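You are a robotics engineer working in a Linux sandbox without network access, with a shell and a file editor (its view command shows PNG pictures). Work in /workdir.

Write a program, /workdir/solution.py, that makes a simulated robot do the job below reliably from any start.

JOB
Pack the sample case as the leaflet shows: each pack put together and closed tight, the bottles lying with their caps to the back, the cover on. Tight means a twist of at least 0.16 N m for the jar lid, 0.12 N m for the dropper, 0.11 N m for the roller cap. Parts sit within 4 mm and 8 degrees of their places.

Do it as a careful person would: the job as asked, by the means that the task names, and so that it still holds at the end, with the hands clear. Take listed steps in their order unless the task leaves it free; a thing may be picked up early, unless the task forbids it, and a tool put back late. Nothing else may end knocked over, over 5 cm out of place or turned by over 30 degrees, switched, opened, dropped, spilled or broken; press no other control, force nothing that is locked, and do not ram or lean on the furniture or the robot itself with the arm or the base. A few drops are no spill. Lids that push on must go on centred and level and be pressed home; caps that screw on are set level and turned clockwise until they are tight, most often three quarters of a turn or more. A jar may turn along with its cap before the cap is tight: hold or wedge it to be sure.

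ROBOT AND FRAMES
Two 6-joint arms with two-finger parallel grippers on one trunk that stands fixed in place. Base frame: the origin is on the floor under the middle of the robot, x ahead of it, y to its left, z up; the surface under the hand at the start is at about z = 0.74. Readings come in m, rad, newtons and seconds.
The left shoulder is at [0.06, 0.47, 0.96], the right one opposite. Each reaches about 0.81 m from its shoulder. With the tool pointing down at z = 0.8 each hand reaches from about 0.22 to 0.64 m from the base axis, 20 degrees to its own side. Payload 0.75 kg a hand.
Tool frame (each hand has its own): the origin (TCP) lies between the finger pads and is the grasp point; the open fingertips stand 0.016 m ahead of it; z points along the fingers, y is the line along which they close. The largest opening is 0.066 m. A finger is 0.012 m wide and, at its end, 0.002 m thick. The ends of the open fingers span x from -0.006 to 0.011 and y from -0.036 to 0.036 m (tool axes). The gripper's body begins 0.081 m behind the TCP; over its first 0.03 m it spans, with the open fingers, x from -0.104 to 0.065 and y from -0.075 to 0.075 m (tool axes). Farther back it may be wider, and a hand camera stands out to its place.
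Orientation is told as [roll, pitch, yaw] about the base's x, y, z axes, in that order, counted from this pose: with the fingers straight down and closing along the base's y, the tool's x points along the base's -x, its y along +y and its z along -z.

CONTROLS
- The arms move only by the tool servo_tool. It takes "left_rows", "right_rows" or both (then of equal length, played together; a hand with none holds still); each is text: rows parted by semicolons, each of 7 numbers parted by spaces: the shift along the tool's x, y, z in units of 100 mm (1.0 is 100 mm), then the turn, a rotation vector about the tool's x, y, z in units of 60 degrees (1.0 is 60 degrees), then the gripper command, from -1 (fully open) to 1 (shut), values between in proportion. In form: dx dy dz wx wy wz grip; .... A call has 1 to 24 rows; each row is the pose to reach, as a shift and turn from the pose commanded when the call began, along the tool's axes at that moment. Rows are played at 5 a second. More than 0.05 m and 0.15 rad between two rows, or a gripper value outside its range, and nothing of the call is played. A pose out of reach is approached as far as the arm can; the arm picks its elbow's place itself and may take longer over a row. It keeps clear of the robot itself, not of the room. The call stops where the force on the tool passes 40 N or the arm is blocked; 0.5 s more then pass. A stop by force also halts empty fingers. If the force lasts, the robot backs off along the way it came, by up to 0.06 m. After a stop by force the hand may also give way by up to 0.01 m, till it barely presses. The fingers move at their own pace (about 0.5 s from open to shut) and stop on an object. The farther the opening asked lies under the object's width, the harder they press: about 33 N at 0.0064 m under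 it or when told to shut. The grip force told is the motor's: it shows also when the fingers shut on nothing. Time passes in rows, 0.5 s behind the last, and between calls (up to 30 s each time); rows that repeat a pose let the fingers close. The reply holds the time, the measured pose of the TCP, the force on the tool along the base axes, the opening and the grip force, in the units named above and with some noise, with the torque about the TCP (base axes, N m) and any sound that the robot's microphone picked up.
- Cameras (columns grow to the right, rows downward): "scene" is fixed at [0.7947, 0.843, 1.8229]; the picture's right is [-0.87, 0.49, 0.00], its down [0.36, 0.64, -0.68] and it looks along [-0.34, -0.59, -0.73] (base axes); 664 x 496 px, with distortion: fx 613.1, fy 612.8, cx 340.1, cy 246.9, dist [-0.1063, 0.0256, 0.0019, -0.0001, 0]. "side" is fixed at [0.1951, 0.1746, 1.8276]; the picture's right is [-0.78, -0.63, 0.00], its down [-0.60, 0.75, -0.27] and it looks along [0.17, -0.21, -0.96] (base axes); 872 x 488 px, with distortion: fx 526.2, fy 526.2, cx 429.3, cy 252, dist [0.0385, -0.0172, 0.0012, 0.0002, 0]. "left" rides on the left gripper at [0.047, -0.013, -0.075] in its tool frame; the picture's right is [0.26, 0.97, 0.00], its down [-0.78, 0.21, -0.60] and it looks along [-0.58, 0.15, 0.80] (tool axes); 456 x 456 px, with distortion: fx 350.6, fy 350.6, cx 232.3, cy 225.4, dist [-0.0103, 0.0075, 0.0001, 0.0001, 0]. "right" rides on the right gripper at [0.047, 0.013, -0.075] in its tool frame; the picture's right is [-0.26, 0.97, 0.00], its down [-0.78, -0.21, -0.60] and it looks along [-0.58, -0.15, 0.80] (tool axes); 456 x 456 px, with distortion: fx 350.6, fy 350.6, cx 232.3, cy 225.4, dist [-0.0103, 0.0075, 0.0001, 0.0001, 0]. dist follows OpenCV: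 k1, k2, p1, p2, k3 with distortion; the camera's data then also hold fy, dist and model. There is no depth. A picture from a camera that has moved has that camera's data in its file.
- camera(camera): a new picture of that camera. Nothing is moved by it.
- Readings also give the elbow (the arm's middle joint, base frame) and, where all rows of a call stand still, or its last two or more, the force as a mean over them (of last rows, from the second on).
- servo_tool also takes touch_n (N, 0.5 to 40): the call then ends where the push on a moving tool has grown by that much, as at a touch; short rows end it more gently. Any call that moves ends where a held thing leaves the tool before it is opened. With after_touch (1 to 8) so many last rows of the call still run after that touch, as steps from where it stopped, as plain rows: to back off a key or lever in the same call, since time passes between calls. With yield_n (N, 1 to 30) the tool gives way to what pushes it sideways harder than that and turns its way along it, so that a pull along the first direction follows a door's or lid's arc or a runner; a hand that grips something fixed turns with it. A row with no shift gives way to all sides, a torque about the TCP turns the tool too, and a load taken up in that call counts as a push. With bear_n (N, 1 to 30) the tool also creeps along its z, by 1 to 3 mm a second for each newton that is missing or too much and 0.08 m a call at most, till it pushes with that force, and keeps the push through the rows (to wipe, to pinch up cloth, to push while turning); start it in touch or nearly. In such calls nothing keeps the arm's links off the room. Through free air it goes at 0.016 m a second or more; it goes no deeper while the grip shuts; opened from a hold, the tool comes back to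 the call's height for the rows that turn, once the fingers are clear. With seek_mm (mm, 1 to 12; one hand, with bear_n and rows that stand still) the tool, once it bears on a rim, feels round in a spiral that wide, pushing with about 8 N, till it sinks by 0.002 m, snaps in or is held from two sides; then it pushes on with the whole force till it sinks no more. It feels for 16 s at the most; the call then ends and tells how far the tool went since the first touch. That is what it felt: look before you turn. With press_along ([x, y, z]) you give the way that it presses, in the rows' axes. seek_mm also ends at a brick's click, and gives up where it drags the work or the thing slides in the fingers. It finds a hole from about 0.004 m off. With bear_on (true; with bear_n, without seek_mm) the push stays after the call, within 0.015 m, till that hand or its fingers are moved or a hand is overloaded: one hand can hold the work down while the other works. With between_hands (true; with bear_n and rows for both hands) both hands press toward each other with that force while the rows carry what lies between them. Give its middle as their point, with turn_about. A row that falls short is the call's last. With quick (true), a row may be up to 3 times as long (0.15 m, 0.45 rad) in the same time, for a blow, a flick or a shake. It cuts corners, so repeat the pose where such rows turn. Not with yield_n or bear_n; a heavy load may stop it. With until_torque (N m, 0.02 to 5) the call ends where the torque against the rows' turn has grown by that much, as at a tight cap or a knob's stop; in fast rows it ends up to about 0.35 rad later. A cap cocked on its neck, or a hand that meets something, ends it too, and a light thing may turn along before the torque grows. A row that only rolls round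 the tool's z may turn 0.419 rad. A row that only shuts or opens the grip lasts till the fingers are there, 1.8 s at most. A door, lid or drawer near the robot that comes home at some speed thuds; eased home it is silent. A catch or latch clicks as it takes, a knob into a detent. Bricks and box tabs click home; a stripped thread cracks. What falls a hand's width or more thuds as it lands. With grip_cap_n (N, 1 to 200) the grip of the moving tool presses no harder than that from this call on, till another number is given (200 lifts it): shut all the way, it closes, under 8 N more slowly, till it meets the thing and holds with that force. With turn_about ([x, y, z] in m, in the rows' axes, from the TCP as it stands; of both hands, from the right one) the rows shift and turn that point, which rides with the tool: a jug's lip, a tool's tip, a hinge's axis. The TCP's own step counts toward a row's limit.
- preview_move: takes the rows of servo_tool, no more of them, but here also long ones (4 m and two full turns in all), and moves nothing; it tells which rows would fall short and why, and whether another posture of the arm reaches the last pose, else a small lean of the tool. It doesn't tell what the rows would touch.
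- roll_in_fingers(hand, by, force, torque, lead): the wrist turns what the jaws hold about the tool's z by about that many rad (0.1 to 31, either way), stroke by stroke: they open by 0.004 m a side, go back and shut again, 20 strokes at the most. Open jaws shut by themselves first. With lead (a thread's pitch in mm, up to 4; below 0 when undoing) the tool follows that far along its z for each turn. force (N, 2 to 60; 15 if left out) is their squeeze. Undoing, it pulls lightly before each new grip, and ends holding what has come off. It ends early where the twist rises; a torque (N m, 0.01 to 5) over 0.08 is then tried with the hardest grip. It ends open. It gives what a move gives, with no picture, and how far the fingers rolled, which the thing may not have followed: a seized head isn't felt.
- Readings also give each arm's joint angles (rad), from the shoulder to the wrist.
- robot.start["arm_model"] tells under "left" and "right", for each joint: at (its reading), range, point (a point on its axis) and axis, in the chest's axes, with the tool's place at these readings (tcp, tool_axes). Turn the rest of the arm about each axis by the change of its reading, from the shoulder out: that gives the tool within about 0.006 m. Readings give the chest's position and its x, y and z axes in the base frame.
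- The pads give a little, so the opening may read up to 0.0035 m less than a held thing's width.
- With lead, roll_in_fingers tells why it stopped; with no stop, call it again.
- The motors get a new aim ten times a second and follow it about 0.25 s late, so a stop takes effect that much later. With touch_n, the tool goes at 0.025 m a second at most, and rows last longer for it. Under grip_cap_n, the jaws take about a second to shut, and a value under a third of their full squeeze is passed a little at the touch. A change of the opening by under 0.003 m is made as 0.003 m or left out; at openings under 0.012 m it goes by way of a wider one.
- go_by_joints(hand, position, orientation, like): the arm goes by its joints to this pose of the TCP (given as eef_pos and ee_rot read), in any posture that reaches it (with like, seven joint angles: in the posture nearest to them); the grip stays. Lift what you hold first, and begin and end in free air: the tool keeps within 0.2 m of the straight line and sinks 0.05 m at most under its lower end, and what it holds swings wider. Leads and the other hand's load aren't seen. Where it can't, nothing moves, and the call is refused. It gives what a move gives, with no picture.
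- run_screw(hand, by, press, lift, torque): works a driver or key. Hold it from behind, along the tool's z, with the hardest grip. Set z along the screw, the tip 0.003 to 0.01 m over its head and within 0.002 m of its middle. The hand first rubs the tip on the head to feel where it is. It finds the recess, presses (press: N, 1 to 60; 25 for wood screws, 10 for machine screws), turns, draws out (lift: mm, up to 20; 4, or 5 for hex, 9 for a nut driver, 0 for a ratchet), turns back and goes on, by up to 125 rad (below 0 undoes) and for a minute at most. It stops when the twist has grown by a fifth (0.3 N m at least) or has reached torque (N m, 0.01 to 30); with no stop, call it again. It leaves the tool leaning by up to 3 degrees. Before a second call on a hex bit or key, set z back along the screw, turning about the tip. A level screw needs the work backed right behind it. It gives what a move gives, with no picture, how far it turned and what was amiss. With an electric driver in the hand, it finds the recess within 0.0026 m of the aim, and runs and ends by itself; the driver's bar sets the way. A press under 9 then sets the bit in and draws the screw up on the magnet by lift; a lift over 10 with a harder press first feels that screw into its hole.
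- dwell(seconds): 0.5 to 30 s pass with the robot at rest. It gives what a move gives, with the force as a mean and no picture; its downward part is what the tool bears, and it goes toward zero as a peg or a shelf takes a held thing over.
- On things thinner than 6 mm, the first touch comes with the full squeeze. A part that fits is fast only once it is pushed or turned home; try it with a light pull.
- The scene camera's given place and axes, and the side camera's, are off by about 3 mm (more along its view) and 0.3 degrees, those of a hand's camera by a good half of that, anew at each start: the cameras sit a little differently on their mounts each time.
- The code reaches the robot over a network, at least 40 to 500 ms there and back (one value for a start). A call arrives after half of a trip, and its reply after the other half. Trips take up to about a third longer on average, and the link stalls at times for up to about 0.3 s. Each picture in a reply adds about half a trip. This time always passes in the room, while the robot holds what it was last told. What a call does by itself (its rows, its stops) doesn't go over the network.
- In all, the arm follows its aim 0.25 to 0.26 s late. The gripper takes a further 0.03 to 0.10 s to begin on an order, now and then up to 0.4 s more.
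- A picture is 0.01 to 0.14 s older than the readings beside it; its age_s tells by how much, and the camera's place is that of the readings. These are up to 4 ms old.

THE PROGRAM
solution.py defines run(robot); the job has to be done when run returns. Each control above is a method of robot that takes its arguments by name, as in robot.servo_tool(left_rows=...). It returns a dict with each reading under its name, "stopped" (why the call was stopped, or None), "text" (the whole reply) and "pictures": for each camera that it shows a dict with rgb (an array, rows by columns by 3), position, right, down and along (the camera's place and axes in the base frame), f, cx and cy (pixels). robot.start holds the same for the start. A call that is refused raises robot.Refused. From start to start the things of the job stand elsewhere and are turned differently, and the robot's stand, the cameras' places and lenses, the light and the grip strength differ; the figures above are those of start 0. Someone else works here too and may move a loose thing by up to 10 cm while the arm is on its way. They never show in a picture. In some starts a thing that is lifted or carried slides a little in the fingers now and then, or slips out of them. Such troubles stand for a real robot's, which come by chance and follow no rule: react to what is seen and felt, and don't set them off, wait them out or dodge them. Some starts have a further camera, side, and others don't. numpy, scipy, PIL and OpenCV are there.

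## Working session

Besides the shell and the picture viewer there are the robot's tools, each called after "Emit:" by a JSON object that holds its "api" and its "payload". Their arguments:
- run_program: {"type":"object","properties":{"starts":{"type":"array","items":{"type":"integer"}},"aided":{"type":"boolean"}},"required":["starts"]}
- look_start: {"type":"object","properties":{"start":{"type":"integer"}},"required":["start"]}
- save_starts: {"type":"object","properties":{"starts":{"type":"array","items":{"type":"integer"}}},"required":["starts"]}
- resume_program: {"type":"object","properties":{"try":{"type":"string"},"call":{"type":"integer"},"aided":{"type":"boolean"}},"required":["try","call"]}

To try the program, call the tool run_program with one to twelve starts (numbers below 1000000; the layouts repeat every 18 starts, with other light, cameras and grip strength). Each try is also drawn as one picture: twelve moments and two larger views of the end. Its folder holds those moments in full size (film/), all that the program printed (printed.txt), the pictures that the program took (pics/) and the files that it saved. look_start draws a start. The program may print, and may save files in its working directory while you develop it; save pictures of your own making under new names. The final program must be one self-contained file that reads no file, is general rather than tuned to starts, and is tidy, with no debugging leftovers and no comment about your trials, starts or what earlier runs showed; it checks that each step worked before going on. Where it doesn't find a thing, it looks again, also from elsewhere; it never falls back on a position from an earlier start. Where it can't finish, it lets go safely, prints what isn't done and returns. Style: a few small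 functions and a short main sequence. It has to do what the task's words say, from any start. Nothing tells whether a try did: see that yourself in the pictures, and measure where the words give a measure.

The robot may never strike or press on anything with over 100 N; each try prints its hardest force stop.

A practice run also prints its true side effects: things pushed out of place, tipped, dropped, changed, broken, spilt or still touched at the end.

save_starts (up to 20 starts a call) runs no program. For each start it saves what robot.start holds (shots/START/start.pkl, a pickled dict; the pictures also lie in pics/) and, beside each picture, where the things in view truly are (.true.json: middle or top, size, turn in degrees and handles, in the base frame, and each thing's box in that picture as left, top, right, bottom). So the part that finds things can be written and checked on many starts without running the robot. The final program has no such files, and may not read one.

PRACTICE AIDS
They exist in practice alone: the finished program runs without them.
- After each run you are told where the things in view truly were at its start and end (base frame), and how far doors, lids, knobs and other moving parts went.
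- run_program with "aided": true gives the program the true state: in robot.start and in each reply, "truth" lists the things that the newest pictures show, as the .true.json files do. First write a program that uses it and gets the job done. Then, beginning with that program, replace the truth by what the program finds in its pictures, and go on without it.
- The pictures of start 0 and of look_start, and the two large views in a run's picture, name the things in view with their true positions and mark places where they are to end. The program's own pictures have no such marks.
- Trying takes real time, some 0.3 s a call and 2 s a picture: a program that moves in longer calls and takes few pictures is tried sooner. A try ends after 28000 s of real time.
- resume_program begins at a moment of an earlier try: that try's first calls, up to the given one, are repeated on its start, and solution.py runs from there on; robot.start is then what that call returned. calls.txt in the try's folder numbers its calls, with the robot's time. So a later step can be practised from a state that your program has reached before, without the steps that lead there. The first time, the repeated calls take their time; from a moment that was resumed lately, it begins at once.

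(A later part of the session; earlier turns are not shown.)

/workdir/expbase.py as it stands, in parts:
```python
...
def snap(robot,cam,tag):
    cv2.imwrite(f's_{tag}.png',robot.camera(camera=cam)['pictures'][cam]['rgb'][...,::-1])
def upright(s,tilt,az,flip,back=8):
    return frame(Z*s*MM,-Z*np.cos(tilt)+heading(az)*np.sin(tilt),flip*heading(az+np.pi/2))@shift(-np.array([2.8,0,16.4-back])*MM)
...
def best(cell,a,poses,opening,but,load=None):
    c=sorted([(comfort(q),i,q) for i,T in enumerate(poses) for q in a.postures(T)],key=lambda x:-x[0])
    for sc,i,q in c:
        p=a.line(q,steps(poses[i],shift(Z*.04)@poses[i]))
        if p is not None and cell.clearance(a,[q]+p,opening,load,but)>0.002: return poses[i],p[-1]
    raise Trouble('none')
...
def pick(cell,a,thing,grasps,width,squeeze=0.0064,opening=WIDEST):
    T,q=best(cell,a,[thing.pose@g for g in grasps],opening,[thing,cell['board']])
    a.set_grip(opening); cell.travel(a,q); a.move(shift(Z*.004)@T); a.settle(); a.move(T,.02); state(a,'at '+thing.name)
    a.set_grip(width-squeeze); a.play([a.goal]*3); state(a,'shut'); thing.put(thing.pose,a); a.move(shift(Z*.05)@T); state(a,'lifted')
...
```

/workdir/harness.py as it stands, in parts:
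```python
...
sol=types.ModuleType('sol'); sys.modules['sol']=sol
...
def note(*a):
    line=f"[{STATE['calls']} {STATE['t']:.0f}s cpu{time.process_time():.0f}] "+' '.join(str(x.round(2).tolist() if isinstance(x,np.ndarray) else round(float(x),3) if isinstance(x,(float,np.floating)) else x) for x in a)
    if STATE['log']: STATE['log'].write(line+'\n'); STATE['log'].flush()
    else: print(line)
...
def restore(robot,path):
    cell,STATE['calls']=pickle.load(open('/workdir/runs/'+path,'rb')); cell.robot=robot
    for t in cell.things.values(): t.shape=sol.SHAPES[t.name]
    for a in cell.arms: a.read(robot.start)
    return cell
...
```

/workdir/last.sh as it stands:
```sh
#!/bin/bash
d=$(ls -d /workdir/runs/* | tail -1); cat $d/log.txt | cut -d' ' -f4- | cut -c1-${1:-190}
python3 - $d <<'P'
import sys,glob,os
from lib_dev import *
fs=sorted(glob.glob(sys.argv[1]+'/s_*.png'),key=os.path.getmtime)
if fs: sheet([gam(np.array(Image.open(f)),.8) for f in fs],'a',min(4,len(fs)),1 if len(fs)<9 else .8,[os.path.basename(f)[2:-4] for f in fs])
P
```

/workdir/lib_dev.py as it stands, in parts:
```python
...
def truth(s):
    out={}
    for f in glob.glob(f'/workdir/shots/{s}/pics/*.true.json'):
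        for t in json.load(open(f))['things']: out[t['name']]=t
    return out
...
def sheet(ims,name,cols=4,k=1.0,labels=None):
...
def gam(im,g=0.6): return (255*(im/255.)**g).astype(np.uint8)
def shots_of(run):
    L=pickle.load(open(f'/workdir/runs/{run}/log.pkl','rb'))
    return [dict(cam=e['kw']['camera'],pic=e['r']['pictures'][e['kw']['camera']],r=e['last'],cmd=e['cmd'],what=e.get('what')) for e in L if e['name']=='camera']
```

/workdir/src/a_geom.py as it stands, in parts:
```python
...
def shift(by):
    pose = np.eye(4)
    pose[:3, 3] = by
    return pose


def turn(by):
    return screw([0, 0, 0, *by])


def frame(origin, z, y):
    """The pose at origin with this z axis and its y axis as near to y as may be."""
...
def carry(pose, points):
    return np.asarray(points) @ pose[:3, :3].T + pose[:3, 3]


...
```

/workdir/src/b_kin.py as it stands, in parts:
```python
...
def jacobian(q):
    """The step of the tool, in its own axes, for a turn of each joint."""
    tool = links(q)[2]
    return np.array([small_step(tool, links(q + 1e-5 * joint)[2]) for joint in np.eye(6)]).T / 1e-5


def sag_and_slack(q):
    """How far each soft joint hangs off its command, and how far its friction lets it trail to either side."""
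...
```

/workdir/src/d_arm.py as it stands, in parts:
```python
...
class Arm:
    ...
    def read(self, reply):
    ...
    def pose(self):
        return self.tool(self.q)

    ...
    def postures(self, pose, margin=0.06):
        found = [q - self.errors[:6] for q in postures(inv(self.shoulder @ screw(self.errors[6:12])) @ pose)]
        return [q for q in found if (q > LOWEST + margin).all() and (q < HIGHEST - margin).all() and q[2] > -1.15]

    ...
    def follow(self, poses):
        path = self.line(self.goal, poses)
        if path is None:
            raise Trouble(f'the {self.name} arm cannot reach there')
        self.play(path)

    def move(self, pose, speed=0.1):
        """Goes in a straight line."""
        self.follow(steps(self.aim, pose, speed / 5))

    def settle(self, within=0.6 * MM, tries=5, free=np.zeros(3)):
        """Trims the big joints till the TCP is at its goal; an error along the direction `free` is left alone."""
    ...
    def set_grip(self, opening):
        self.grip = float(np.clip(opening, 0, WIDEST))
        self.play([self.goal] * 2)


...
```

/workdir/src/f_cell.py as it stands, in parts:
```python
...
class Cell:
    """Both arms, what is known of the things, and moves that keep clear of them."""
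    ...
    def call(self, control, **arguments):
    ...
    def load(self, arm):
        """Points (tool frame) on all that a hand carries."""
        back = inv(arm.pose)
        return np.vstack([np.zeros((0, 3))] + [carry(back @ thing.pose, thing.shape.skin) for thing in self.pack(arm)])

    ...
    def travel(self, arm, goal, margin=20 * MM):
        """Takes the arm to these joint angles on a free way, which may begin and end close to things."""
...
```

```bash
cd /workdir && python3 - <<'P'
from lib_dev import *
S=shots_of('005_start0')
print(len(S)); 
for i,s in enumerate(S): print(i,s['cam'],s['what'],end=' | ')
P
ls view
```

```text
139
0 left case | 1 left case | 2 left case | 3 left case | 4 left case | 5 left case | 6 left case | 7 left case | 8 left cream jar | 9 left cream jar | 10 left cream jar | 11 left cream jar | 12 left cream jar | 13 left cream jar | 14 left cream jar | 15 left cream jar | 16 left jar liner | 17 left jar liner | 18 left jar liner | 19 left jar liner | 20 left jar liner | 21 left jar liner | 22 left jar liner | 23 left jar liner | 24 left jar lid | 25 left jar lid | 26 left jar lid | 27 left jar lid | 28 left jar lid | 29 left jar lid | 30 left jar lid | 31 left jar lid | 32 left inner cup | 33 left inner cup | 34 left inner cup | 35 left inner cup | 36 left inner cup | 37 left inner cup | 38 left inner cup | 39 left inner cup | 40 left case cover | 41 left case cover | 42 left case cover | 43 left case cover | 44 left case cover | 45 left case cover | 46 left case cover | 47 left case cover | 48 right case | 49 right case | 50 right case | 51 right case | 52 right case | 53 right case | 54 right case | 55 right case | 56 right powder compact | 57 right powder compact | 58 right powder compact | 59 right powder compact | 60 right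 powder compact | 61 right powder compact | 62 right powder compact | 63 right powder compact | 64 right roller insert | 65 right roller insert | 66 right roller insert | 67 right roller insert | 68 right roller insert | 69 right roller insert | 70 right roller insert | 71 right roller insert | 72 right roller cap | 73 right roller cap | 74 right roller cap | 75 right roller cap | 76 right roller cap | 77 right roller cap | 78 right roller cap | 79 right roller cap | 80 right dropper bottle | 81 right dropper bottle | 82 right dropper bottle | 83 right dropper bottle | 84 right dropper bottle | 85 right dropper bottle | 86 right dropper bottle | 87 right dropper bottle | 88 right roller bottle | 89 right roller bottle | 90 right roller bottle | 91 right roller bottle | 92 right roller bottle | 93 right roller bottle | 94 right roller bottle | 95 right roller bottle | 96 right perfume bottle | 97 right perfume bottle | 98 right perfume bottle | 99 right perfume bottle | 100 right perfume bottle | 101 right perfume bottle | 102 right perfume bottle | 103 right perfume bottle | 104 right perfume cap | 105 right perfume cap | 106 right perfume cap | 107 right perfume cap | 108 right perfume cap | 109 right perfume cap | 110 right perfume cap | 111 right perfume cap | 112 right dropper | 113 right dropper | 114 right dropper | 115 right dropper | 116 right dropper | 117 right dropper | 118 right dropper | 119 right dropper | 120 left fingers | 121 left fingers | 122 left fingers | 123 left fingers | 124 left fingers | 125 left fingers | 126 right fingers | 127 right fingers | 128 right fingers | 129 right fingers | 130 right fingers | 131 right fingers | 132 left hand | 133 left hand | 134 left hand | 135 left hand | 136 left hand | 137 left hand | 138 left hand | a.png
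b.png
scenes0.png
scenes1.png
```

```bash
cd /workdir && python3 - <<'P'
from lib_dev import *
S=shots_of('005_start0')
T=truth(0)
ims=[];lab=[]
for lo in (64,72,80,88,96,104,112):
  for i in range(lo,lo+8):
    s=S[i]; p=s['pic']; c=np.array(T[s['what']]['centre'])-p['position']
    u=p['cx']+p['f']*(c@p['right'])/(c@p['along']); v=p['cy']+p['f']*(c@p['down'])/(c@p['along'])
    h=70 if lo in(64,72,104) else 110
    im=cv2.getRectSubPix(p['rgb'],(2*h,2*h),(u,v)); ims.append(gam(cv2.resize(im,(200,200),interpolation=cv2.INTER_CUBIC),.75)); lab.append(i)
sheet(ims,'a',8,1,lab)
P
```

```text
(no output)
```

View /workdir/view/a.png

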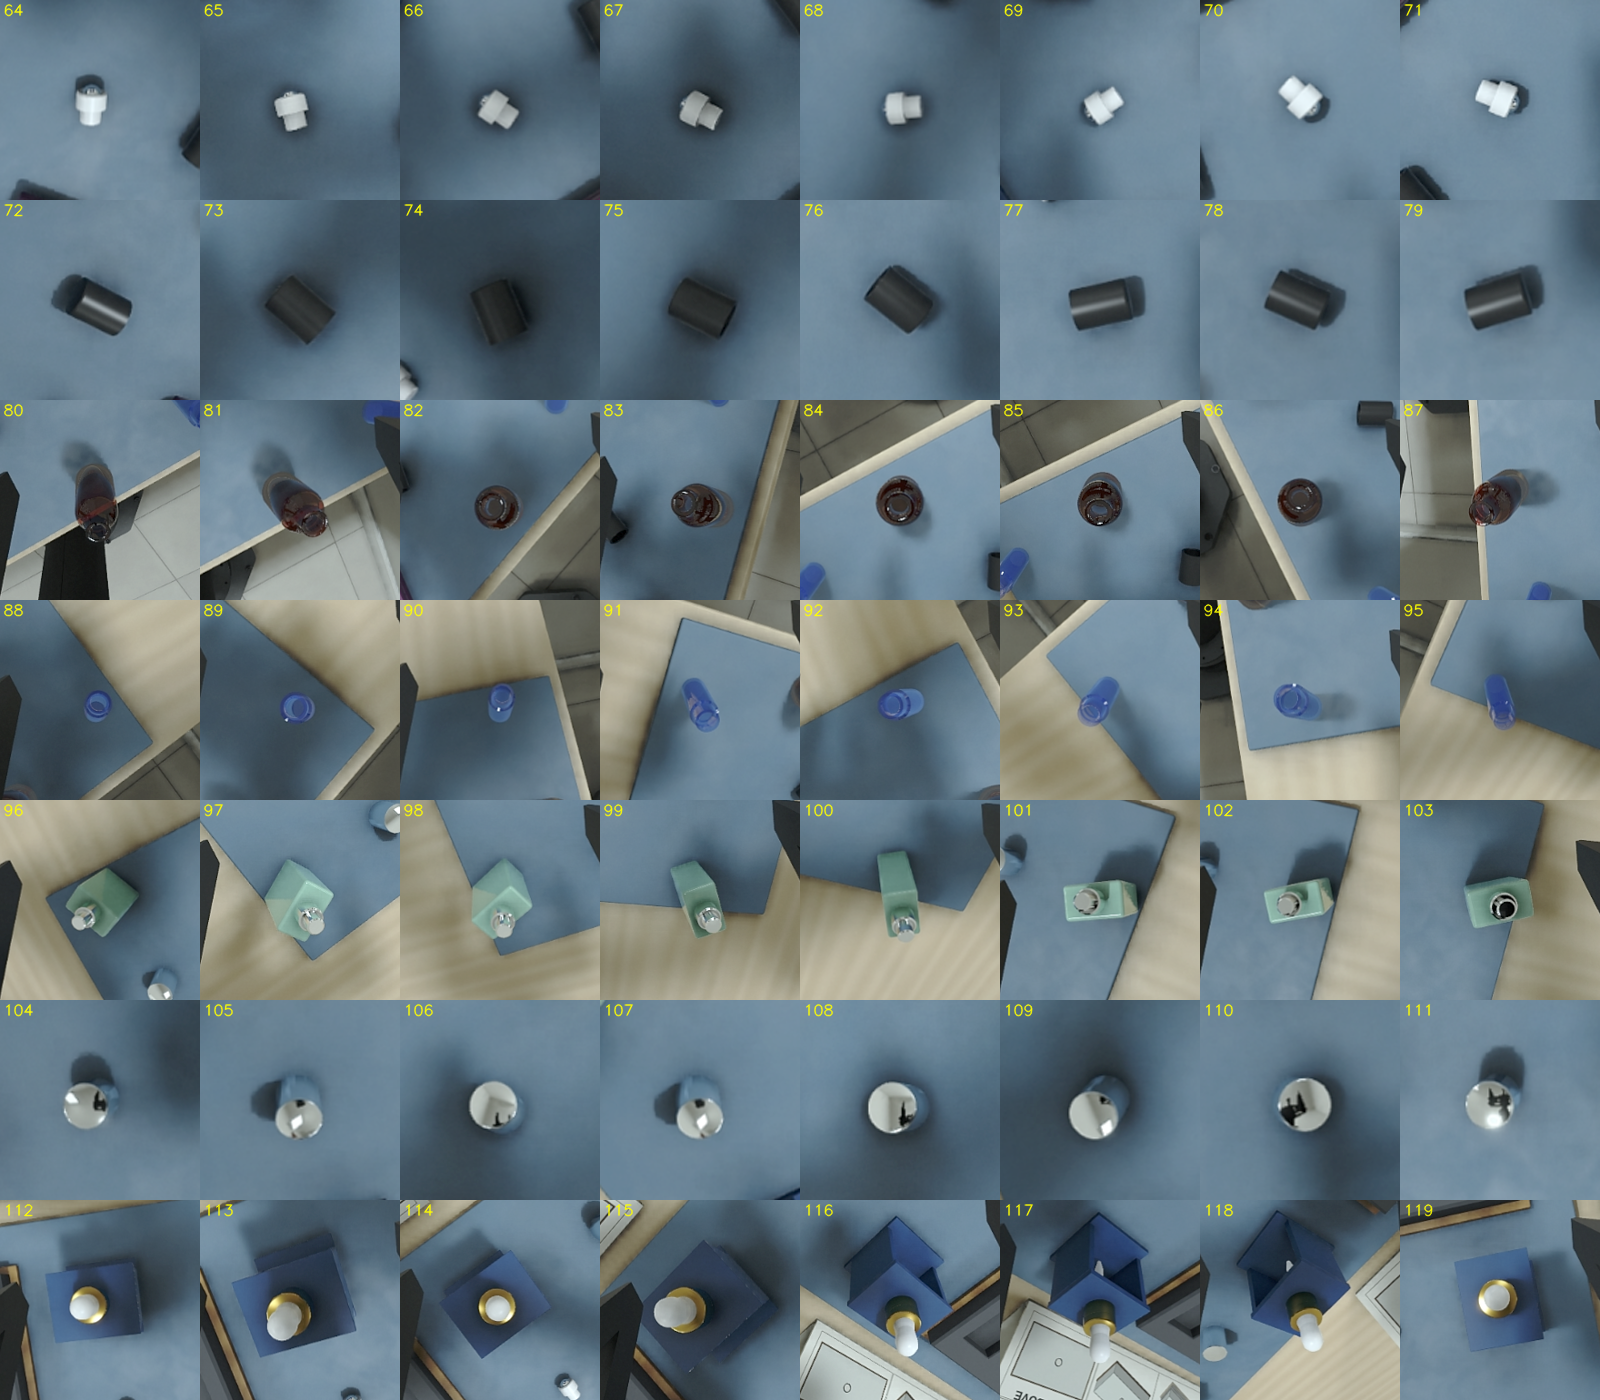

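```bash
cd /workdir && cat devrob.py collect1.py | head -80; python3 - <<'P'
import pickle
L=pickle.load(open('/workdir/runs/005_start0/log.pkl','rb'))
print(len(L)); e=[e for e in L if e['name']=='go_by_joints'][3]; print(e.keys()); print(e['kw'], e['cmd']); print(e['r']['text'])
P
```

```text
import pickle,time
from kin import *
class Dev:
    def __init__(s,robot):
        s.robot=robot; s.log=[]; s.r=robot.start; s.cmd={}; s.grip={'left':-1,'right':-1}
    def call(s,name,**kw):
        t=time.time()
        r=getattr(s.robot,name)(**kw)
        if 'time_s' in r: s.r=r
        s.log.append(dict(name=name,kw=kw,r=r,last=s.r if name=='camera' else None,cmd=dict(s.cmd),dt=time.time()-t)); return r
    def save(s): pickle.dump(s.log,open('log.pkl','wb'))
    def joints(s,h,p,R,like=None):
        old=s.cmd.get(h); s.cmd[h]=(np.array(p,float),R)
        kw={} if like is None else dict(like=[float(v) for v in np.insert(like,2,0)])
        try: return s.call('go_by_joints',hand=h,position=[float(v) for v in p],orientation=[float(v) for v in rpy(R)],**kw)
        except s.robot.Refused as e:
            s.cmd[h]=old; print('refused',h,np.round(p,3),e); return None
    def play(s,h,poses,grip=None,**kw):
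        if grip is not None: s.grip[h]=grip
        for i in range(0,len(poses),24):
            p0,R0_=s.cmd[h]; part=poses[i:i+24]
            rows=';'.join(' '.join('%.5f'%v for v in (*(R0_.T@(p-p0)*10),*(logR(R0_.T@R)*3/np.pi),s.grip[h])) for p,R in part)
            s.cmd[h]=part[-1]
            r=s.call('servo_tool',**{h+'_rows':rows},**kw)
            if r['stopped']: print('stopped',r['stopped']); break
        return r
    def line(s,h,p,R=None,step=0.04,turn=0.14,hold=0,**kw):
        p0,R0_=s.cmd[h]; p=np.array(p,float); R=R0_ if R is None else R; w=logR(R0_.T@R)
        n=int(max(1,np.ceil(np.linalg.norm(p-p0)/step),np.ceil(np.linalg.norm(w)/turn)))
        return s.play(h,[(p0+(p-p0)*k/n,R0_@rv(w*k/n)) for k in list(range(1,n+1))+[n]*hold],**kw)
    def pose(s,h): return np.array(s.r[h+'_eef_pos']),rot(s.r[h+'_ee_rot'])
    def pic(s,c): return s.call('camera',camera=c)['pictures'][c]
    def dwell(s,t): return s.call('dwell',seconds=t)
CAM={h:np.array([0.047,-0.013*SIDE[h],-0.075]) for h in SIDE}
ALONG={h:np.array([-0.58,0.15*SIDE[h],0.80])/np.linalg.norm([0.58,0.15,0.8]) for h in SIDE}
def look_pose(h,target,dist,R): return np.array(target)-R@(CAM[h]+ALONG[h]*dist)
import sys; sys.path.insert(0,'/workdir')
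from devrob import *
G=np.array([[x,y,z] for x in(-.104,.065) for y in(-.075,.075) for z in(-.081,-.13)]+[[0,y,.016] for y in (-.036,.036)]+[[0,0,-.25]])
def run(robot):
    d=Dev(robot); rng=np.random.default_rng(2)
    T={t['name']:np.array(t['centre']) for t in robot.start['truth']}
    case=T['sample case']
    home={'left':[0.3,0.36,1.05],'right':[0.3,-0.36,1.05]}
    def gohome(h): d.joints(h,home[h],rot([0,0,0]),ik(h,home[h],rot([0,0,0]))[0])
    for h in SIDE: gohome(h)
    def views(h,target,count,zmin,dist):
        L=[]
        for it in range(20000):
            if len(L)==count: break
            R=Rz(rng.uniform(-3.1,3.1))@rot([rng.uniform(-.4,.4),rng.uniform(-.7,.8),0])
            p=look_pose(h,target+rng.normal(0,.008,3),rng.uniform(*dist),R)
            W=G@R.T+p
            if W[:,2].min()<zmin or W[:,0].max()>case[0]+0.13 or p[1]*SIDE[h]<-0.12 or p[0]<0.28: continue
            qs=[q for q in ik(h,p,R) if abs(q[3])<1.3 and (q>LO+.1).all() and (q<HI-.1).all() and q[2]>0.45 and q[4]>0.4]
            if qs: L.append((qs[0][5],p,R,qs[0]))
        for _,p,R,q in sorted(L,key=lambda a:a[0]):
            if d.joints(h,p,R,q) is not None: d.dwell(1); d.pic(h); d.log[-1]['what']=what
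    for h,names in (('left',['cream jar','jar liner','jar lid','inner cup','case cover']),('right',['powder compact','roller insert','roller cap','dropper bottle','roller bottle','perfume bottle','perfume cap','dropper'])):
        what='case'; views(h,case,8,0.92,(.25,.35))
        for what in names: views(h,T[what],8,0.86 if h=='left' else 0.89,(.17,.25) if h=='left' else (.19,.26))
        gohome(h)
    # fingers against the leaflet
    for h in SIDE:
        d.joints(h,[0.55,0.12*SIDE[h],0.95],rot([0,-0.6,-0.4*SIDE[h]]))
        for g in (-1,-.6,-.2,.2,.6,1):
            d.line(h,*d.cmd[h],hold=5,grip=g); d.pic(h); d.log[-1]['what']='fingers'
        d.line(h,*d.cmd[h],hold=2,grip=-1); gohome(h)
    # each hand seen by the other
    h='left'; d.joints(h,[0.40,0.14,0.95],Rz(-1.57)@rot([0,-0.9,0]))
    for yaw in (-1.57,-0.8,0,0.8,1.57,2.4,3.1):
        d.joints('right',[0.36,-0.06,0.97],Rz(yaw)@rot([0,0,0])); d.dwell(1); d.pic('left'); d.log[-1]['what']='hand'
    d.save()
416
dict_keys(['name', 'kw', 'r', 'last', 'cmd', 'dt'])
{'hand': 'left', 'position': [0.5036017405968045, 0.11393279407312051, 0.9744546249015842], 'orientation': [0.34926921012587275, 0.7806718916612656, -2.9813060735441077], 'like': [0.7976410703162004, 0.3379334740480884, 0.0, 1.627440517326439, -0.7594320308412876, 0.523290673351694, -1.7860047431189656]} {'left': (array([0.50360174, 0.11393279, 0.97445462]), array([[ 0.70133412, -0.08778153,  0.70740713],
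       [ 0.11338716, -0.96601587, -0.2322858 ],
       [ 0.70375692,  0.24312084, -0.6675466 ]])), 'right': (array([ 0.3 , -0.36,  1.05]), array([[-1.,  0.,  0.],
       [ 0.,  1.,  0.],
       [ 0.,  0., -1.]]))}
time_s: 9.9
left_eef_pos: [0.5029, 0.1129, 0.9503]
left_ee_rot: [0.296, 0.75, -3.016]
left_force: [7.0, -9.3, -1.2]
left_wrist_torque: [0.12, 0.1, 0.17]
left_opening: 0.0661
left_grip_force: 0.0
left_joint angles: [0.799, 0.384, 0.0, 1.621, -0.75, 0.532, -1.792]
left_elbow: [0.1769, 0.3498, 1.2161]
right_eef_pos: [0.3015, -0.359, 1.0432]
right_ee_rot: [-0.012, 0.024, -0.002]
right_force: [5.1, 3.5, 2.0]
right_wrist_torque: [-0.05, -0.01, -0.01]
right_opening: 0.0661
right_grip_force: 0.1
right_joint angles: [0.431, -0.288, 0.0, 1.93, 0.0, 1.525, 0.431]
right_elbow: [0.0348, -0.4821, 1.2651]
chest position: [-0.0001, 0.0, 0.9601]
chest axes: [[1.0, 0.0, 0.0], [0.0, 1.0, 0.0], [0.0, 0.0, 1.0]]
```

```bash
cd /workdir && cat > t14.py <<'P'
import harness as H, pickle
globals().update({k:v for k,v in H.sol.__dict__.items() if not k.startswith('__')})
class R: pass
rows=[]
for run in ('005_start0','004_start0','004_start9'):
    L=pickle.load(open(f'/workdir/runs/{run}/log.pkl','rb'))
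    rb=R(); rb.start=[e['r'] for e in L if 'time_s' in e['r']][0]
    cell=Cell(rb); D=[]
    for e in L:
        if e['name']!='dwell': continue
        for a in cell.arms:
            if a.name not in e['cmd']: continue
            a.read(e['r']); p,Rm=e['cmd'][a.name]; T=shift(p); T[:3,:3]=Rm
            qs=postures(inv(a.shoulder)@T)
            if not qs: continue
            qc=min(qs,key=lambda q:norm(q-a.q))
            if norm(qc-a.q)>0.1: continue
            Rt=a.pose[:3,:3]; tau=jacobian(a.q).T@np.r_[a.force@Rt,a.torque@Rt]
            D.append(np.r_[qc-a.q+sag_and_slack(a.q)[0],tau,a.side])
    D=np.array(D); print(run,len(D))
    for side in (1,-1):
      d=D[D[:,12]==side]
      if len(d)<10: continue
      for j in range(6):
        A=np.c_[d[:,j],np.ones(len(d))]; c=np.linalg.lstsq(A,d[:,6+j],rcond=None)[0]
        print(side,j,'k',c.round(3),'sd tau',d[:,6+j].std().round(3),'res',(d[:,6+j]-A@c).std().round(3),'max tau',abs(d[:,6+j]).max().round(2),'defl',(d[:,j].std()*1000).round(1))
P
python3 t14.py
```

```text
005_start0 254
1 0 k [-80.769   0.029] sd tau 0.548 res 0.537 max tau 1.94 defl 1.3
1 1 k [2.947 0.162] sd tau 0.443 res 0.441 max tau 1.47 defl 12.5
1 2 k [-257.853   -0.291] sd tau 1.608 res 0.914 max tau 3.71 defl 5.1
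1 3 k [-3.315 -0.003] sd tau 0.16 res 0.16 max tau 0.5 defl 3.3
1 4 k [157.923  -0.176] sd tau 1.192 res 1.05 max tau 3.16 defl 3.6
1 5 k [-4.812  0.005] sd tau 0.033 res 0.029 max tau 0.1 defl 3.3
-1 0 k [-35.69   -0.046] sd tau 0.658 res 0.654 max tau 2.34 defl 2.1
-1 1 k [6.401 0.288] sd tau 0.584 res 0.577 max tau 2.1 defl 14.5
-1 2 k [-302.699    0.235] sd tau 1.946 res 1.081 max tau 4.02 defl 5.3
-1 3 k [7.638 0.003] sd tau 0.192 res 0.19 max tau 0.51 defl 3.5
-1 4 k [213.097   0.144] sd tau 1.377 res 1.131 max tau 3.37 defl 3.7
-1 5 k [-4.928  0.007] sd tau 0.035 res 0.031 max tau 0.1 defl 3.4
004_start0 182
1 0 k [-61.195  -0.043] sd tau 0.626 res 0.615 max tau 2.45 defl 2.0
1 1 k [18.337  0.322] sd tau 0.681 res 0.631 max tau 2.17 defl 14.0
1 2 k [-312.975   -0.127] sd tau 2.133 res 1.438 max tau 3.88 defl 5.0
1 3 k [-4.774 -0.005] sd tau 0.153 res 0.152 max tau 0.45 defl 4.2
1 4 k [76.009 -0.11 ] sd tau 1.688 res 1.662 max tau 3.47 defl 3.9
1 5 k [-3.213 -0.003] sd tau 0.03 res 0.028 max tau 0.08 defl 3.3
-1 0 k [-6.989 -0.015] sd tau 0.576 res 0.575 max tau 1.91 defl 2.1
-1 1 k [17.772  0.344] sd tau 0.665 res 0.616 max tau 2.86 defl 14.2
-1 2 k [-309.527    0.273] sd tau 2.068 res 1.52 max tau 4.04 defl 4.5
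-1 3 k [-0.778 -0.008] sd tau 0.148 res 0.148 max tau 0.5 defl 3.5
-1 4 k [25.93  -0.069] sd tau 1.635 res 1.633 max tau 3.45 defl 3.1
-1 5 k [-5.072  0.009] sd tau 0.034 res 0.031 max tau 0.1 defl 2.8
004_start9 182
1 0 k [-30.238  -0.024] sd tau 0.541 res 0.537 max tau 1.89 defl 2.3
1 1 k [16.215  0.439] sd tau 0.578 res 0.527 max tau 2.46 defl 14.6
1 2 k [-397.143   -0.087] sd tau 2.074 res 1.069 max tau 4.36 defl 4.5
1 3 k [-10.718   0.008] sd tau 0.156 res 0.15 max tau 0.46 defl 4.0
1 4 k [143.231  -0.078] sd tau 1.583 res 1.49 max tau 3.33 defl 3.7
1 5 k [-2.974 -0.001] sd tau 0.033 res 0.03 max tau 0.11 defl 4.5
-1 0 k [-81.482   0.067] sd tau 0.603 res 0.576 max tau 2.51 defl 2.2
-1 1 k [7.211 0.256] sd tau 0.699 res 0.693 max tau 2.02 defl 13.6
-1 2 k [-323.22     0.173] sd tau 1.867 res 1.216 max tau 3.87 defl 4.4
-1 3 k [-2.753 -0.015] sd tau 0.145 res 0.145 max tau 0.53 defl 3.4
-1 4 k [102.172  -0.023] sd tau 1.457 res 1.404 max tau 3.27 defl 3.8
-1 5 k [-2.63 -0.  ] sd tau 0.028 res 0.028 max tau 0.1 defl 2.7
```

```bash
cd /workdir && cat > exp.py <<'P'
def go(robot):
    cell=H.restore(robot,'010_start9/cp_lidon.pkl'); a=cell.left
    jar,cup,liner,lid=[cell[n] for n in('jar','cup','liner','lid')]
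    P=jar.pose@shift(Z*.021); P[:3,:3]=np.eye(3); g=inv(lid.local); az0=np.arctan2(g[1,2],g[0,2]); out=np.arctan2(P[1,3]-.47,P[0,3]-.06)
    def at(az,z): return P@shift(Z*z*MM)@turn(Z*(out-az0+az*DEG))@g
    def raw(tag):
        cell.call('dwell',seconds=1)
        qc=min(postures(inv(a.shoulder)@a.order),key=lambda q:norm(q-a.q)); Rt=a.pose[:3,:3]
        note(tag,'defl',((qc-a.q+sag_and_slack(a.q)[0])*1000).round(1),'tau',jacobian(a.q).T@np.r_[a.force@Rt,a.torque@Rt],'F',a.force,'T',a.torque,'z',a.pose[2,3]*1000)
    for z in (-2,-6,-10,-14,-18,-22,-18,-10,-2):
        a.move(at(45,z),.03); raw(f'z{z}')
    truth(robot,'lid','jar')
    for k in range(6):
        a.move(at(45,-16))
        for az in (15,-15,-45):
            a.follow([at(az+d,-16) for d in np.arange(25,-1,-5)]); raw(f'az{az}')
        truth(robot,'lid','jar','case'); 
        a.move(at(-45,2)); a.set_grip(WIDEST); a.follow([at(d,2) for d in np.arange(-40,46,5)]); a.settle(); a.set_grip(0.045); a.move(at(45,-2))
    snap(robot,'left','end')
P
```

```text
(no output)
```

Emit:
{"api": "resume_program", "payload": {"try": "010_start9", "call": 190, "aided": true}}

```text
start 9: the program ran to its end; ended at 363 s after 119 calls; force stops 0; side effects: case lid is still touched; picture: runs/011_start9/film.png
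truly, at the start (base frame, m): cream jar middle [0.297, 0.413, 0.766], turned -32.0 degrees; inner cup middle [0.513, 0.192, 0.764], turned 48.0 degrees; jar liner middle [0.289, 0.138, 0.754], turned -60.0 degrees; dropper bottle middle [0.392, -0.149, 0.788], turned 37.0 degrees; roller bottle middle [0.264, -0.253, 0.781], turned 116.0 degrees; perfume bottle middle [0.311, -0.074, 0.791], turned 41.0 degrees; powder compact middle [0.287, -0.409, 0.759], turned -12.0 degrees; case cover middle [0.455, 0.382, 0.787], turned 88.0 degrees; jar lid middle [0.297, 0.037, 0.758], turned 128.0 degrees; dropper middle [0.487, -0.18, 0.809], turned -90.0 degrees; roller insert middle [0.516, -0.368, 0.757], turned 38.0 degrees; roller cap middle [0.344, -0.417, 0.76], turned 4.0 degrees; perfume cap middle [0.453, -0.401, 0.763], turned 29.0 degrees; dropper hanger middle [0.487, -0.18, 0.782], turned -90.0 degrees; kitting board middle [0.402, 0.02, 0.745], turned -90.0 degrees; sample case middle [0.447, 0.02, 0.763], turned -90.0 degrees
truly, at the end (base frame, m): cream jar middle [0.48, 0.105, 0.778], turned -84.0 degrees; inner cup middle [0.48, 0.104, 0.781], turned -71.0 degrees; dropper bottle middle [0.392, -0.149, 0.788], turned 37.0 degrees; roller bottle middle [0.264, -0.253, 0.781], turned 116.0 degrees; perfume bottle middle [0.311, -0.074, 0.791], turned 41.0 degrees; powder compact middle [0.287, -0.409, 0.759], turned -12.0 degrees; case cover middle [0.455, 0.382, 0.787], turned 88.0 degrees; jar lid middle [0.48, 0.105, 0.793], turned 6.0 degrees; dropper middle [0.487, -0.18, 0.809], turned -90.0 degrees; roller insert middle [0.516, -0.368, 0.757], turned 38.0 degrees; roller cap middle [0.344, -0.417, 0.76], turned 4.0 degrees; perfume cap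 middle [0.453, -0.401, 0.763], turned 29.0 degrees; sample case middle [0.447, 0.021, 0.763], turned -89.0 degrees; kitting board middle [0.403, 0.02, 0.745], turned -90.0 degrees; sample case leaflet middle [0.724, 0.029, 0.873], turned -82.0 degrees; dropper hanger middle [0.487, -0.18, 0.782], turned -90.0 degrees
```

```bash
cd /workdir && ./last.sh 230
```

```text
z-2 defl [0.7, 29.9, 6.1, 3.9, -7.6, -7.9] tau [-0.47, -5.27, -2.62, 0.22, 0.11, -0.01] F [-1.4, -0.5, 10.3] T [0.28, 0.27, 0.12] z 812.544
z-6 defl [1.2, 36.5, 7.3, 2.9, -12.7, -9.2] tau [-0.45, -7.21, -2.52, 0.32, 0.91, 0.04] F [-4.8, 2.6, 15.2] T [0.39, 0.32, 0.11] z 812.436
z-10 defl [0.7, 42.9, 7.4, 3.2, -14.5, -11.9] tau [-0.53, -8.13, -2.81, 0.36, 1.02, 0.03] F [-5.6, 3.0, 17.1] T [0.43, 0.32, 0.14] z 812.005
z-14 defl [0.8, 47.2, 7.0, 1.5, -12.5, -13.2] tau [-0.01, -8.3, -2.42, 0.46, 1.41, 0.04] F [-6.3, 4.9, 18.0] T [0.46, 0.35, 0.14] z 810.469
z-18 defl [-1.1, 42.5, 8.1, -0.7, -5.7, -9.5] tau [-0.01, -6.48, -2.69, 0.42, 0.45, 0.05] F [-2.5, 1.7, 13.1] T [0.28, 0.27, 0.06] z 804.476
z-22 defl [-2.3, 42.4, 8.0, 0.3, -4.2, -10.5] tau [0.73, -6.64, -2.63, 0.62, 0.57, 0.03] F [-2.0, 3.0, 13.5] T [0.26, 0.2, 0.07] z 800.357
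z-18 defl [-3.3, -1.0, 6.7, 2.5, 4.0, -6.8] tau [-0.04, 0.09, -0.37, 0.04, -0.46, -0.02] F [0.9, -0.8, -1.0] T [-0.19, -0.2, -0.05] z 800.039
z-10 defl [-3.3, -13.0, -1.9, 2.2, 7.5, -3.3] tau [-0.03, 1.59, -1.24, 0.11, -1.42, 0.0] F [6.3, -5.8, -5.3] T [0.03, -0.04, 0.01] z 800.904
z-2 defl [-2.6, -24.9, -1.5, 5.2, 3.0, -3.0] tau [0.31, 3.51, 1.46, -0.15, -0.27, -0.04] F [1.6, -0.4, -7.2] T [-0.2, -0.19, -0.04] z 802.485
  TRUE lid [479.0, 105.0, 800.0] -167.0 1  
  TRUE jar [479.0, 105.0, 780.0] 28.0 1  
az15 defl [0.0, -8.2, 14.9, 1.8, -13.5, -2.2] tau [-0.15, -1.45, -2.63, 0.14, -1.16, 0.05] F [5.3, -5.4, 1.0] T [0.28, 0.18, 0.01] z 799.129
az-15 defl [0.6, 25.9, 3.3, 5.4, -3.6, -1.9] tau [-1.0, -1.84, 2.16, -0.1, 1.78, -0.01] F [-10.8, 7.3, 6.4] T [-0.09, -0.23, 0.07] z 798.828
az-45 defl [3.0, 27.1, -0.5, 3.8, -0.8, 5.2] tau [-1.78, -1.75, 1.62, -0.3, 1.81, -0.07] F [-10.0, 4.6, 5.8] T [0.0, -0.13, 0.12] z 798.556
  TRUE lid [481.0, 103.0, 797.0] 103.0 0  
  TRUE jar [481.0, 103.0, 778.0] 26.0 0  
  TRUE case [447.0, 20.0, 763.0] -90.0 0  
az15 defl [0.8, -2.8, 15.4, 3.8, -7.8, -5.3] tau [-0.29, -1.19, -2.76, 0.15, -1.42, 0.04] F [5.7, -6.1, 0.0] T [0.19, 0.0, 0.02] z 800.581
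az-15 defl [4.8, 32.0, 2.5, 1.4, 2.0, 8.1] tau [-1.06, -3.28, 0.54, -0.25, 1.13, -0.02] F [-8.6, 5.1, 8.1] T [-0.13, -0.15, 0.04] z 800.174
az-45 defl [7.7, 31.0, 2.4, 6.3, -2.7, 1.9] tau [-2.31, -2.72, 0.96, -0.5, 1.67, -0.01] F [-10.4, 3.7, 7.2] T [-0.06, -0.22, 0.1] z 799.545
  TRUE lid [481.0, 105.0, 796.0] 7.0 0  
  TRUE jar [481.0, 105.0, 778.0] 17.0 0  
  TRUE case [447.0, 20.0, 763.0] -89.0 0  
az15 defl [-0.4, -2.1, 13.3, 2.9, -6.3, -0.9] tau [-0.08, -2.16, -3.28, 0.26, -1.41, 0.08] F [6.0, -5.9, 2.0] T [0.32, 0.09, 0.01] z 801.17
az-15 defl [4.2, 32.6, 0.8, -3.7, 2.6, 12.0] tau [-1.39, -3.03, 0.69, -0.3, 1.16, -0.01] F [-9.0, 4.7, 7.6] T [-0.15, -0.17, 0.03] z 800.721
az-45 defl [5.8, 30.3, 3.4, 3.7, -3.9, 9.9] tau [-1.54, -2.65, 1.85, -0.21, 2.22, -0.04] F [-12.1, 7.1, 8.1] T [-0.03, -0.21, 0.12] z 800.059
  TRUE lid [481.0, 105.0, 795.0] -86.0 0  
  TRUE jar [481.0, 105.0, 778.0] 10.0 0  
  TRUE case [447.0, 21.0, 763.0] -89.0 0  
az15 defl [1.4, -2.3, 17.1, -2.1, -10.0, 0.5] tau [-0.25, -2.33, -3.58, 0.17, -1.57, 0.05] F [6.4, -6.7, 2.1] T [0.27, 0.16, 0.01] z 802.797
az-15 defl [4.7, 32.0, 5.9, 3.5, -1.6, 2.9] tau [-1.05, -3.31, 0.89, -0.26, 1.36, -0.04] F [-9.7, 6.1, 8.5] T [-0.15, -0.14, 0.06] z 802.469
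az-45 defl [7.2, 31.9, 3.3, 8.8, -4.2, 1.5] tau [-1.62, -3.48, 1.01, -0.33, 1.91, -0.01] F [-11.1, 6.0, 9.1] T [-0.04, -0.22, 0.1] z 801.813
  TRUE lid [481.0, 105.0, 794.0] -178.0 0  
  TRUE jar [481.0, 105.0, 778.0] 6.0 0  
  TRUE case [447.0, 20.0, 763.0] -89.0 0  
az15 defl [2.2, 9.9, 6.7, -6.8, -5.9, 5.8] tau [-0.44, -3.47, -2.75, 0.12, -0.68, 0.07] F [1.9, -3.1, 5.9] T [0.35, 0.22, 0.01] z 807.514
az-15 defl [3.9, 41.1, 2.7, 7.3, -4.5, 3.0] tau [-1.35, -6.01, 0.08, -0.45, 1.67, -0.09] F [-12.1, 7.4, 14.2] T [-0.06, 0.04, 0.07] z 807.282
az-45 defl [7.6, 41.8, -2.2, 7.8, -1.1, 15.7] tau [-1.64, -5.86, 0.65, -0.59, 2.54, -0.16] F [-14.0, 8.3, 14.5] T [0.01, -0.03, 0.18] z 806.548
  TRUE lid [481.0, 104.0, 793.0] 92.0 0  
  TRUE jar [481.0, 104.0, 778.0] 0.0 0  
  TRUE case [448.0, 20.0, 763.0] -89.0 0  
az15 defl [-3.8, 4.2, 11.7, 2.7, -8.4, -5.3] tau [0.3, -3.43, -3.73, 0.3, -1.32, 0.05] F [5.7, -4.8, 4.7] T [0.32, 0.19, 0.02] z 802.451
az-15 defl [1.3, 33.5, 8.5, -2.5, -5.5, 11.1] tau [-0.71, -4.9, 0.1, -0.25, 1.25, -0.04] F [-9.7, 6.8, 11.5] T [-0.16, -0.12, 0.05] z 801.487
az-45 defl [5.3, 33.4, 7.3, -1.0, -6.0, 14.9] tau [-1.31, -3.84, 0.74, -0.36, 1.84, -0.09] F [-10.5, 6.0, 9.8] T [0.0, -0.14, 0.15] z 801.045
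  TRUE lid [482.0, 105.0, 793.0] 7.0 0  
  TRUE jar [482.0, 105.0, 778.0] -83.0 0  
  TRUE case [448.0, 20.0, 763.0] -89.0 0  
```

```bash
cd /workdir && cat >> expbase.py <<'P'
def raw(a,tag,wait=1):
    if wait: a.cell.call('dwell',seconds=wait)
    qc=min(postures(inv(a.shoulder)@a.order),key=lambda q:norm(q-a.q))
    note(tag,'defl',((qc-a.q+sag_and_slack(a.q)[0])*1000).round().astype(int),'F',a.force,'T',a.torque,'off',((a.pose[:3,3]-a.aim[:3,3])*1000).round(1),'z',round(a.pose[2,3]*1000,1),'op',round(a.opening*1000,1),a.cell.robot.last[a.name+'_grip_force'])
def true_shift(robot,thing):
    """moves the thing's believed pose so that its middle is the true one"""
    robot.camera(camera='scene'); t=robot.truth[thing.name]
    d=np.array(t['centre'])-carry(thing.pose,thing.shape.middle); thing.put(shift(d)@thing.pose,thing.parent); note('  shifted',thing.name,d*1000,'tilt',t['tilt'],'' if t['call']==H.STATE['calls'] else 'OLD')
P
cat > exp.py <<'P'
def go(robot):
    cell=H.restore(robot,'007_start9/cp_cal.pkl'); a=cell.right
    AZ=np.arange(0,360,15)*DEG
    cap,bot=cell['perfume cap'],cell['perfume bottle']
    pick(cell,a,cap,[upright(20,0,az,1,6) for az in AZ],.0226,.02,.045); truth(robot,'perfume cap'); snap(robot,'right','cap')
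    g=inv(cap.local)
    T,q=best(cell,a,[bot.pose@shift(Z*.06)@turn(Z*az)@g for az in AZ],0.03,[bot],np.zeros((0,3)))
    P=T@cap.local
    def at(z): return shift(Z*(z-60)*MM)@P@inv(cap.local)
    cell.travel(a,q); a.move(at(88)); a.settle(); true_shift(robot,cap); a.move(at(86)); a.settle(); truth(robot,'perfume cap','perfume bottle'); snap(robot,'right','over')
    for z in (80,74,70,66,62,58,54,50,46,42):
        a.move(at(z),.03); raw(a,f'z{z}',.5); 
        if z in (70,62,54,42): truth(robot,'perfume cap')
    a.move(at(62)); a.set_grip(.04); a.move(at(110)); truth(robot,'perfume cap','perfume bottle'); snap(robot,'right','set')
    a.set_grip(0); top=frame(bot.pose[:3,3]+Z*.087,-Z,T[:3,1])@shift(-np.array([3.4,0,16.4])*MM)
    a.move(shift(Z*.015)@top); a.settle()
    for z in (5,0,-5,-10,-15,-20,-25,-30,-35):
        a.move(shift(Z*z*MM)@top,.03); raw(a,f'p{z}',.5)
        if z in (-10,-20,-35): truth(robot,'perfume cap','perfume bottle')
    a.move(shift(Z*.03)@top);  truth(robot,'perfume cap','perfume bottle'); snap(robot,'right','end')
P
```

```text
(no output)
```

Emit:
{"api": "resume_program", "payload": {"try": "007_start9", "call": 67, "aided": true}}

```text
start 9: the program ran to its end; ended at 171 s after 89 calls; force stops 1, the hardest at 42 N; side effects: none; picture: runs/012_start9/film.png
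truly, at the start (base frame, m): cream jar middle [0.297, 0.413, 0.766], turned -32.0 degrees; inner cup middle [0.513, 0.192, 0.764], turned 48.0 degrees; jar liner middle [0.289, 0.138, 0.754], turned -60.0 degrees; dropper bottle middle [0.392, -0.149, 0.788], turned 37.0 degrees; roller bottle middle [0.264, -0.253, 0.781], turned 116.0 degrees; perfume bottle middle [0.311, -0.074, 0.791], turned 41.0 degrees; powder compact middle [0.287, -0.409, 0.759], turned -12.0 degrees; case cover middle [0.455, 0.382, 0.787], turned 88.0 degrees; jar lid middle [0.297, 0.037, 0.758], turned 128.0 degrees; dropper middle [0.487, -0.18, 0.809], turned -90.0 degrees; roller insert middle [0.516, -0.368, 0.757], turned 38.0 degrees; roller cap middle [0.344, -0.417, 0.76], turned 4.0 degrees; perfume cap middle [0.453, -0.401, 0.763], turned 29.0 degrees; dropper hanger middle [0.487, -0.18, 0.782], turned -90.0 degrees; kitting board middle [0.402, 0.02, 0.745], turned -90.0 degrees; sample case middle [0.447, 0.02, 0.763], turned -90.0 degrees
truly, at the end (base frame, m): cream jar middle [0.297, 0.413, 0.766], turned -32.0 degrees; inner cup middle [0.513, 0.192, 0.764], turned 48.0 degrees; jar liner middle [0.289, 0.138, 0.754], turned -60.0 degrees; dropper bottle middle [0.392, -0.149, 0.788], turned 37.0 degrees; roller bottle middle [0.264, -0.253, 0.781], turned 116.0 degrees; perfume bottle middle [0.313, -0.069, 0.791], turned 39.0 degrees; powder compact middle [0.287, -0.409, 0.759], turned -12.0 degrees; case cover middle [0.455, 0.382, 0.787], turned 88.0 degrees; jar lid middle [0.297, 0.037, 0.758], turned 128.0 degrees; dropper middle [0.487, -0.18, 0.809], turned -90.0 degrees; roller insert middle [0.516, -0.368, 0.757], turned 38.0 degrees; roller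 cap middle [0.344, -0.417, 0.76], turned 4.0 degrees; perfume cap middle [0.313, -0.069, 0.824], turned -20.0 degrees; kitting board middle [0.402, 0.02, 0.745], turned -90.0 degrees; sample case middle [0.447, 0.02, 0.763], turned -90.0 degrees; dropper hanger middle [0.487, -0.18, 0.782], turned -90.0 degrees
   ~~~~~~^^^^^^^^^^^^^^^^^^^^^^^
  File "/workdir/src/d_arm.py", line 117, in move
    self.follow(steps(self.aim, pose, speed / 5))
    ~~~~~~~~~~~^^^^^^^^^^^^^^^^^^^^^^^^^^^^^^^^^^
  File "/workdir/src/d_arm.py", line 113, in follow
    self.play(path)
    ~~~~~~~~~^^^^^^
  File "/workdir/src/d_arm.py", line 107, in play
    raise Trouble(f'the {self.name} arm was stopped: {reply["stopped"]}')
sol.Trouble: the right arm was stopped: stopped in row 1 (right hand): the force on the tool passed its limit at 42 N (the readings are from after the stop); the commanded pose is now the measured one
```

```bash
cd /workdir && ./last.sh 230
```

```text
at perfume cap err [1.7, 2.2, -1.9, -7.3, 6.3, 3.9] open 45.0 F [-0.6, -0.9, 2.9] T [0.0, 0.28, 0.0]
shut err [1.6, 1.9, -0.9, -6.1, 4.2, 1.0] open 21.6 F [-1.1, -2.1, 7.2] T [0.09, 0.19, -0.05]
lifted err [0.3, -0.2, 1.1, -0.7, -0.2, -2.7] open 21.6 F [-0.9, 1.0, -5.9] T [0.01, -0.26, 0.01]
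  TRUE perfume cap [450.0, -401.0, 812.0] 30.0 0  
  shifted perfume cap [-0.14, -1.0, 0.96] tilt 0 
  TRUE perfume cap [311.0, -75.0, 849.0] -19.0 1  
  TRUE perfume bottle [311.0, -74.0, 791.0] 41.0 0  
z80 defl [3, 15, 6, -1, 0, 0] F [-1.2, -1.4, 3.3] T [-0.16, 0.02, 0.02] off [0.4, -0.4, -0.9] z 859.4 op 21.6 21.2
z74 defl [3, 16, 7, -1, -2, 0] F [1.2, 2.8, 2.6] T [-0.31, 0.1, 0.03] off [0.3, -0.3, 0.1] z 854.4 op 21.6 21.3
z70 defl [3, 16, 8, -1, -3, 0] F [1.3, 2.1, 3.7] T [-0.24, 0.09, 0.0] off [0.4, -0.2, 0.2] z 850.5 op 21.6 21.1
  TRUE perfume cap [311.0, -74.0, 834.0] -19.0 0  
z66 defl [2, 18, 4, -1, -3, 0] F [-0.3, -1.1, 3.0] T [-0.19, 0.09, 0.04] off [-0.5, -1.1, 0.2] z 846.4 op 21.6 20.9
z62 defl [2, 17, 6, -2, -3, 2] F [0.6, 0.4, 3.5] T [-0.24, 0.13, 0.02] off [-0.3, -0.6, 0.3] z 842.6 op 21.6 20.7
  TRUE perfume cap [310.0, -75.0, 826.0] -19.0 1  
z58 defl [2, 22, 7, -1, -4, 2] F [1.1, 1.9, 9.5] T [-0.27, 0.2, 0.0] off [0.0, 0.2, 2.9] z 841.2 op 21.6 20.3
z54 defl [2, 29, 10, -2, -9, 2] F [0.7, -1.6, 13.4] T [-0.37, 0.22, -0.02] off [0.5, 1.0, 6.8] z 841.1 op 21.6 21.1
  TRUE perfume cap [311.0, -73.0, 824.0] -19.0 0  
  said servo_tool ['heard: snap']
z50 defl [2, 34, 12, -2, -11, 3] F [-1.4, -1.3, 14.8] T [-0.35, 0.15, -0.01] off [1.0, 1.6, 9.8] z 840.0 op 21.6 20.9
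z46 defl [2, 41, 14, -2, -13, 2] F [-1.7, -1.5, 17.3] T [-0.46, 0.15, -0.04] off [1.8, 2.4, 13.3] z 839.6 op 21.6 21.0
z42 defl [2, 38, 16, 0, -12, 0] F [-1.4, -1.5, 16.9] T [-0.38, 0.16, -0.04] off [2.3, 3.0, 12.6] z 834.9 op 21.4 20.5
  TRUE perfume cap [312.0, -71.0, 824.0] -19.0 0  
  TRUE perfume cap [309.0, -77.0, 824.0] -19.0 0  
  TRUE perfume bottle [309.0, -77.0, 791.0] 40.0 0  
p5 defl [0, 18, 4, 1, -3, 1] F [0.5, 1.4, 2.5] T [-0.22, 0.16, -0.05] off [-1.0, -0.4, 2.0] z 860.4 op 0.0 15.0
p0 defl [-1, 19, 4, 1, -2, 1] F [1.1, 0.9, 3.1] T [-0.21, 0.17, 0.0] off [-1.1, -0.2, 2.3] z 855.7 op 0.0 14.9
p-5 defl [-1, 23, 8, 1, -5, 2] F [0.9, 1.8, 10.9] T [-0.28, 0.23, -0.05] off [-0.8, 1.0, 5.0] z 853.4 op 0.0 14.8
p-10 defl [-1, 32, 10, 2, -8, 2] F [1.6, 3.8, 16.1] T [-0.33, 0.22, -0.02] off [-0.1, 2.0, 9.9] z 853.3 op 0.0 14.8
  TRUE perfume cap [309.0, -75.0, 824.0] -20.0 1  
  TRUE perfume bottle [309.0, -75.0, 791.0] 40.0 1  
p-15 defl [-1, 42, 12, 2, -7, 2] F [0.4, 1.8, 19.1] T [-0.33, 0.23, -0.02] off [0.9, 3.7, 15.0] z 853.4 op 0.0 14.7
p-20 defl [-1, 51, 14, 3, -10, 1] F [-0.1, -0.6, 23.6] T [-0.36, 0.24, -0.03] off [1.7, 4.8, 20.1] z 853.5 op 0.0 14.5
  TRUE perfume cap [311.0, -72.0, 824.0] -20.0 1  
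  TRUE perfume bottle [311.0, -73.0, 791.0] 39.0 1  
p-25 defl [-1, 59, 18, 2, -10, 0] F [-1.3, -0.8, 28.3] T [-0.37, 0.27, -0.05] off [2.8, 6.8, 25.0] z 853.4 op 0.0 14.9
p-30 defl [-1, 68, 22, 3, -11, 1] F [-2.7, -3.5, 31.3] T [-0.38, 0.31, -0.04] off [4.2, 8.8, 30.2] z 853.6 op 0.0 15.1
  said servo_tool ['stops so far: 1, the hardest at 42 N', 'stopped in row 1 (right hand): the force on the tool passed its limit at 42 N (the readings are from after the stop); the commanded pose is now the measured one']
  said go_by_joints ['stops so far: 1, the hardest at 42 N']
Traceback (most recent call last):
"solution.py", line 5, in run
 try: g['go'](harness.begin(robot))
      ~~~~~~~^^^^^^^^^^^^^^^^^^^^^^
"/workdir/exp.py", line 18, in go
 a.move(shift(Z*z*MM)@top,.03); raw(a,f'p{z}',.5)
 ~~~~~~^^^^^^^^^^^^^^^^^^^^^^^
"/workdir/src/d_arm.py", line 117, in move
 self.follow(steps(self.aim, pose, speed / 5))
 ~~~~~~~~~~~^^^^^^^^^^^^^^^^^^^^^^^^^^^^^^^^^^
"/workdir/src/d_arm.py", line 113, in follow
 self.play(path)
 ~~~~~~~~~^^^^^^
"/workdir/src/d_arm.py", line 107, in play
 raise Trouble(f'the {self.name} arm was stopped: {reply["stopped"]}')
arm was stopped: stopped in row 1 (right hand): the force on the tool passed its limit at 42 N (the readings are from after the stop); the commanded pose is now the measured one
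```

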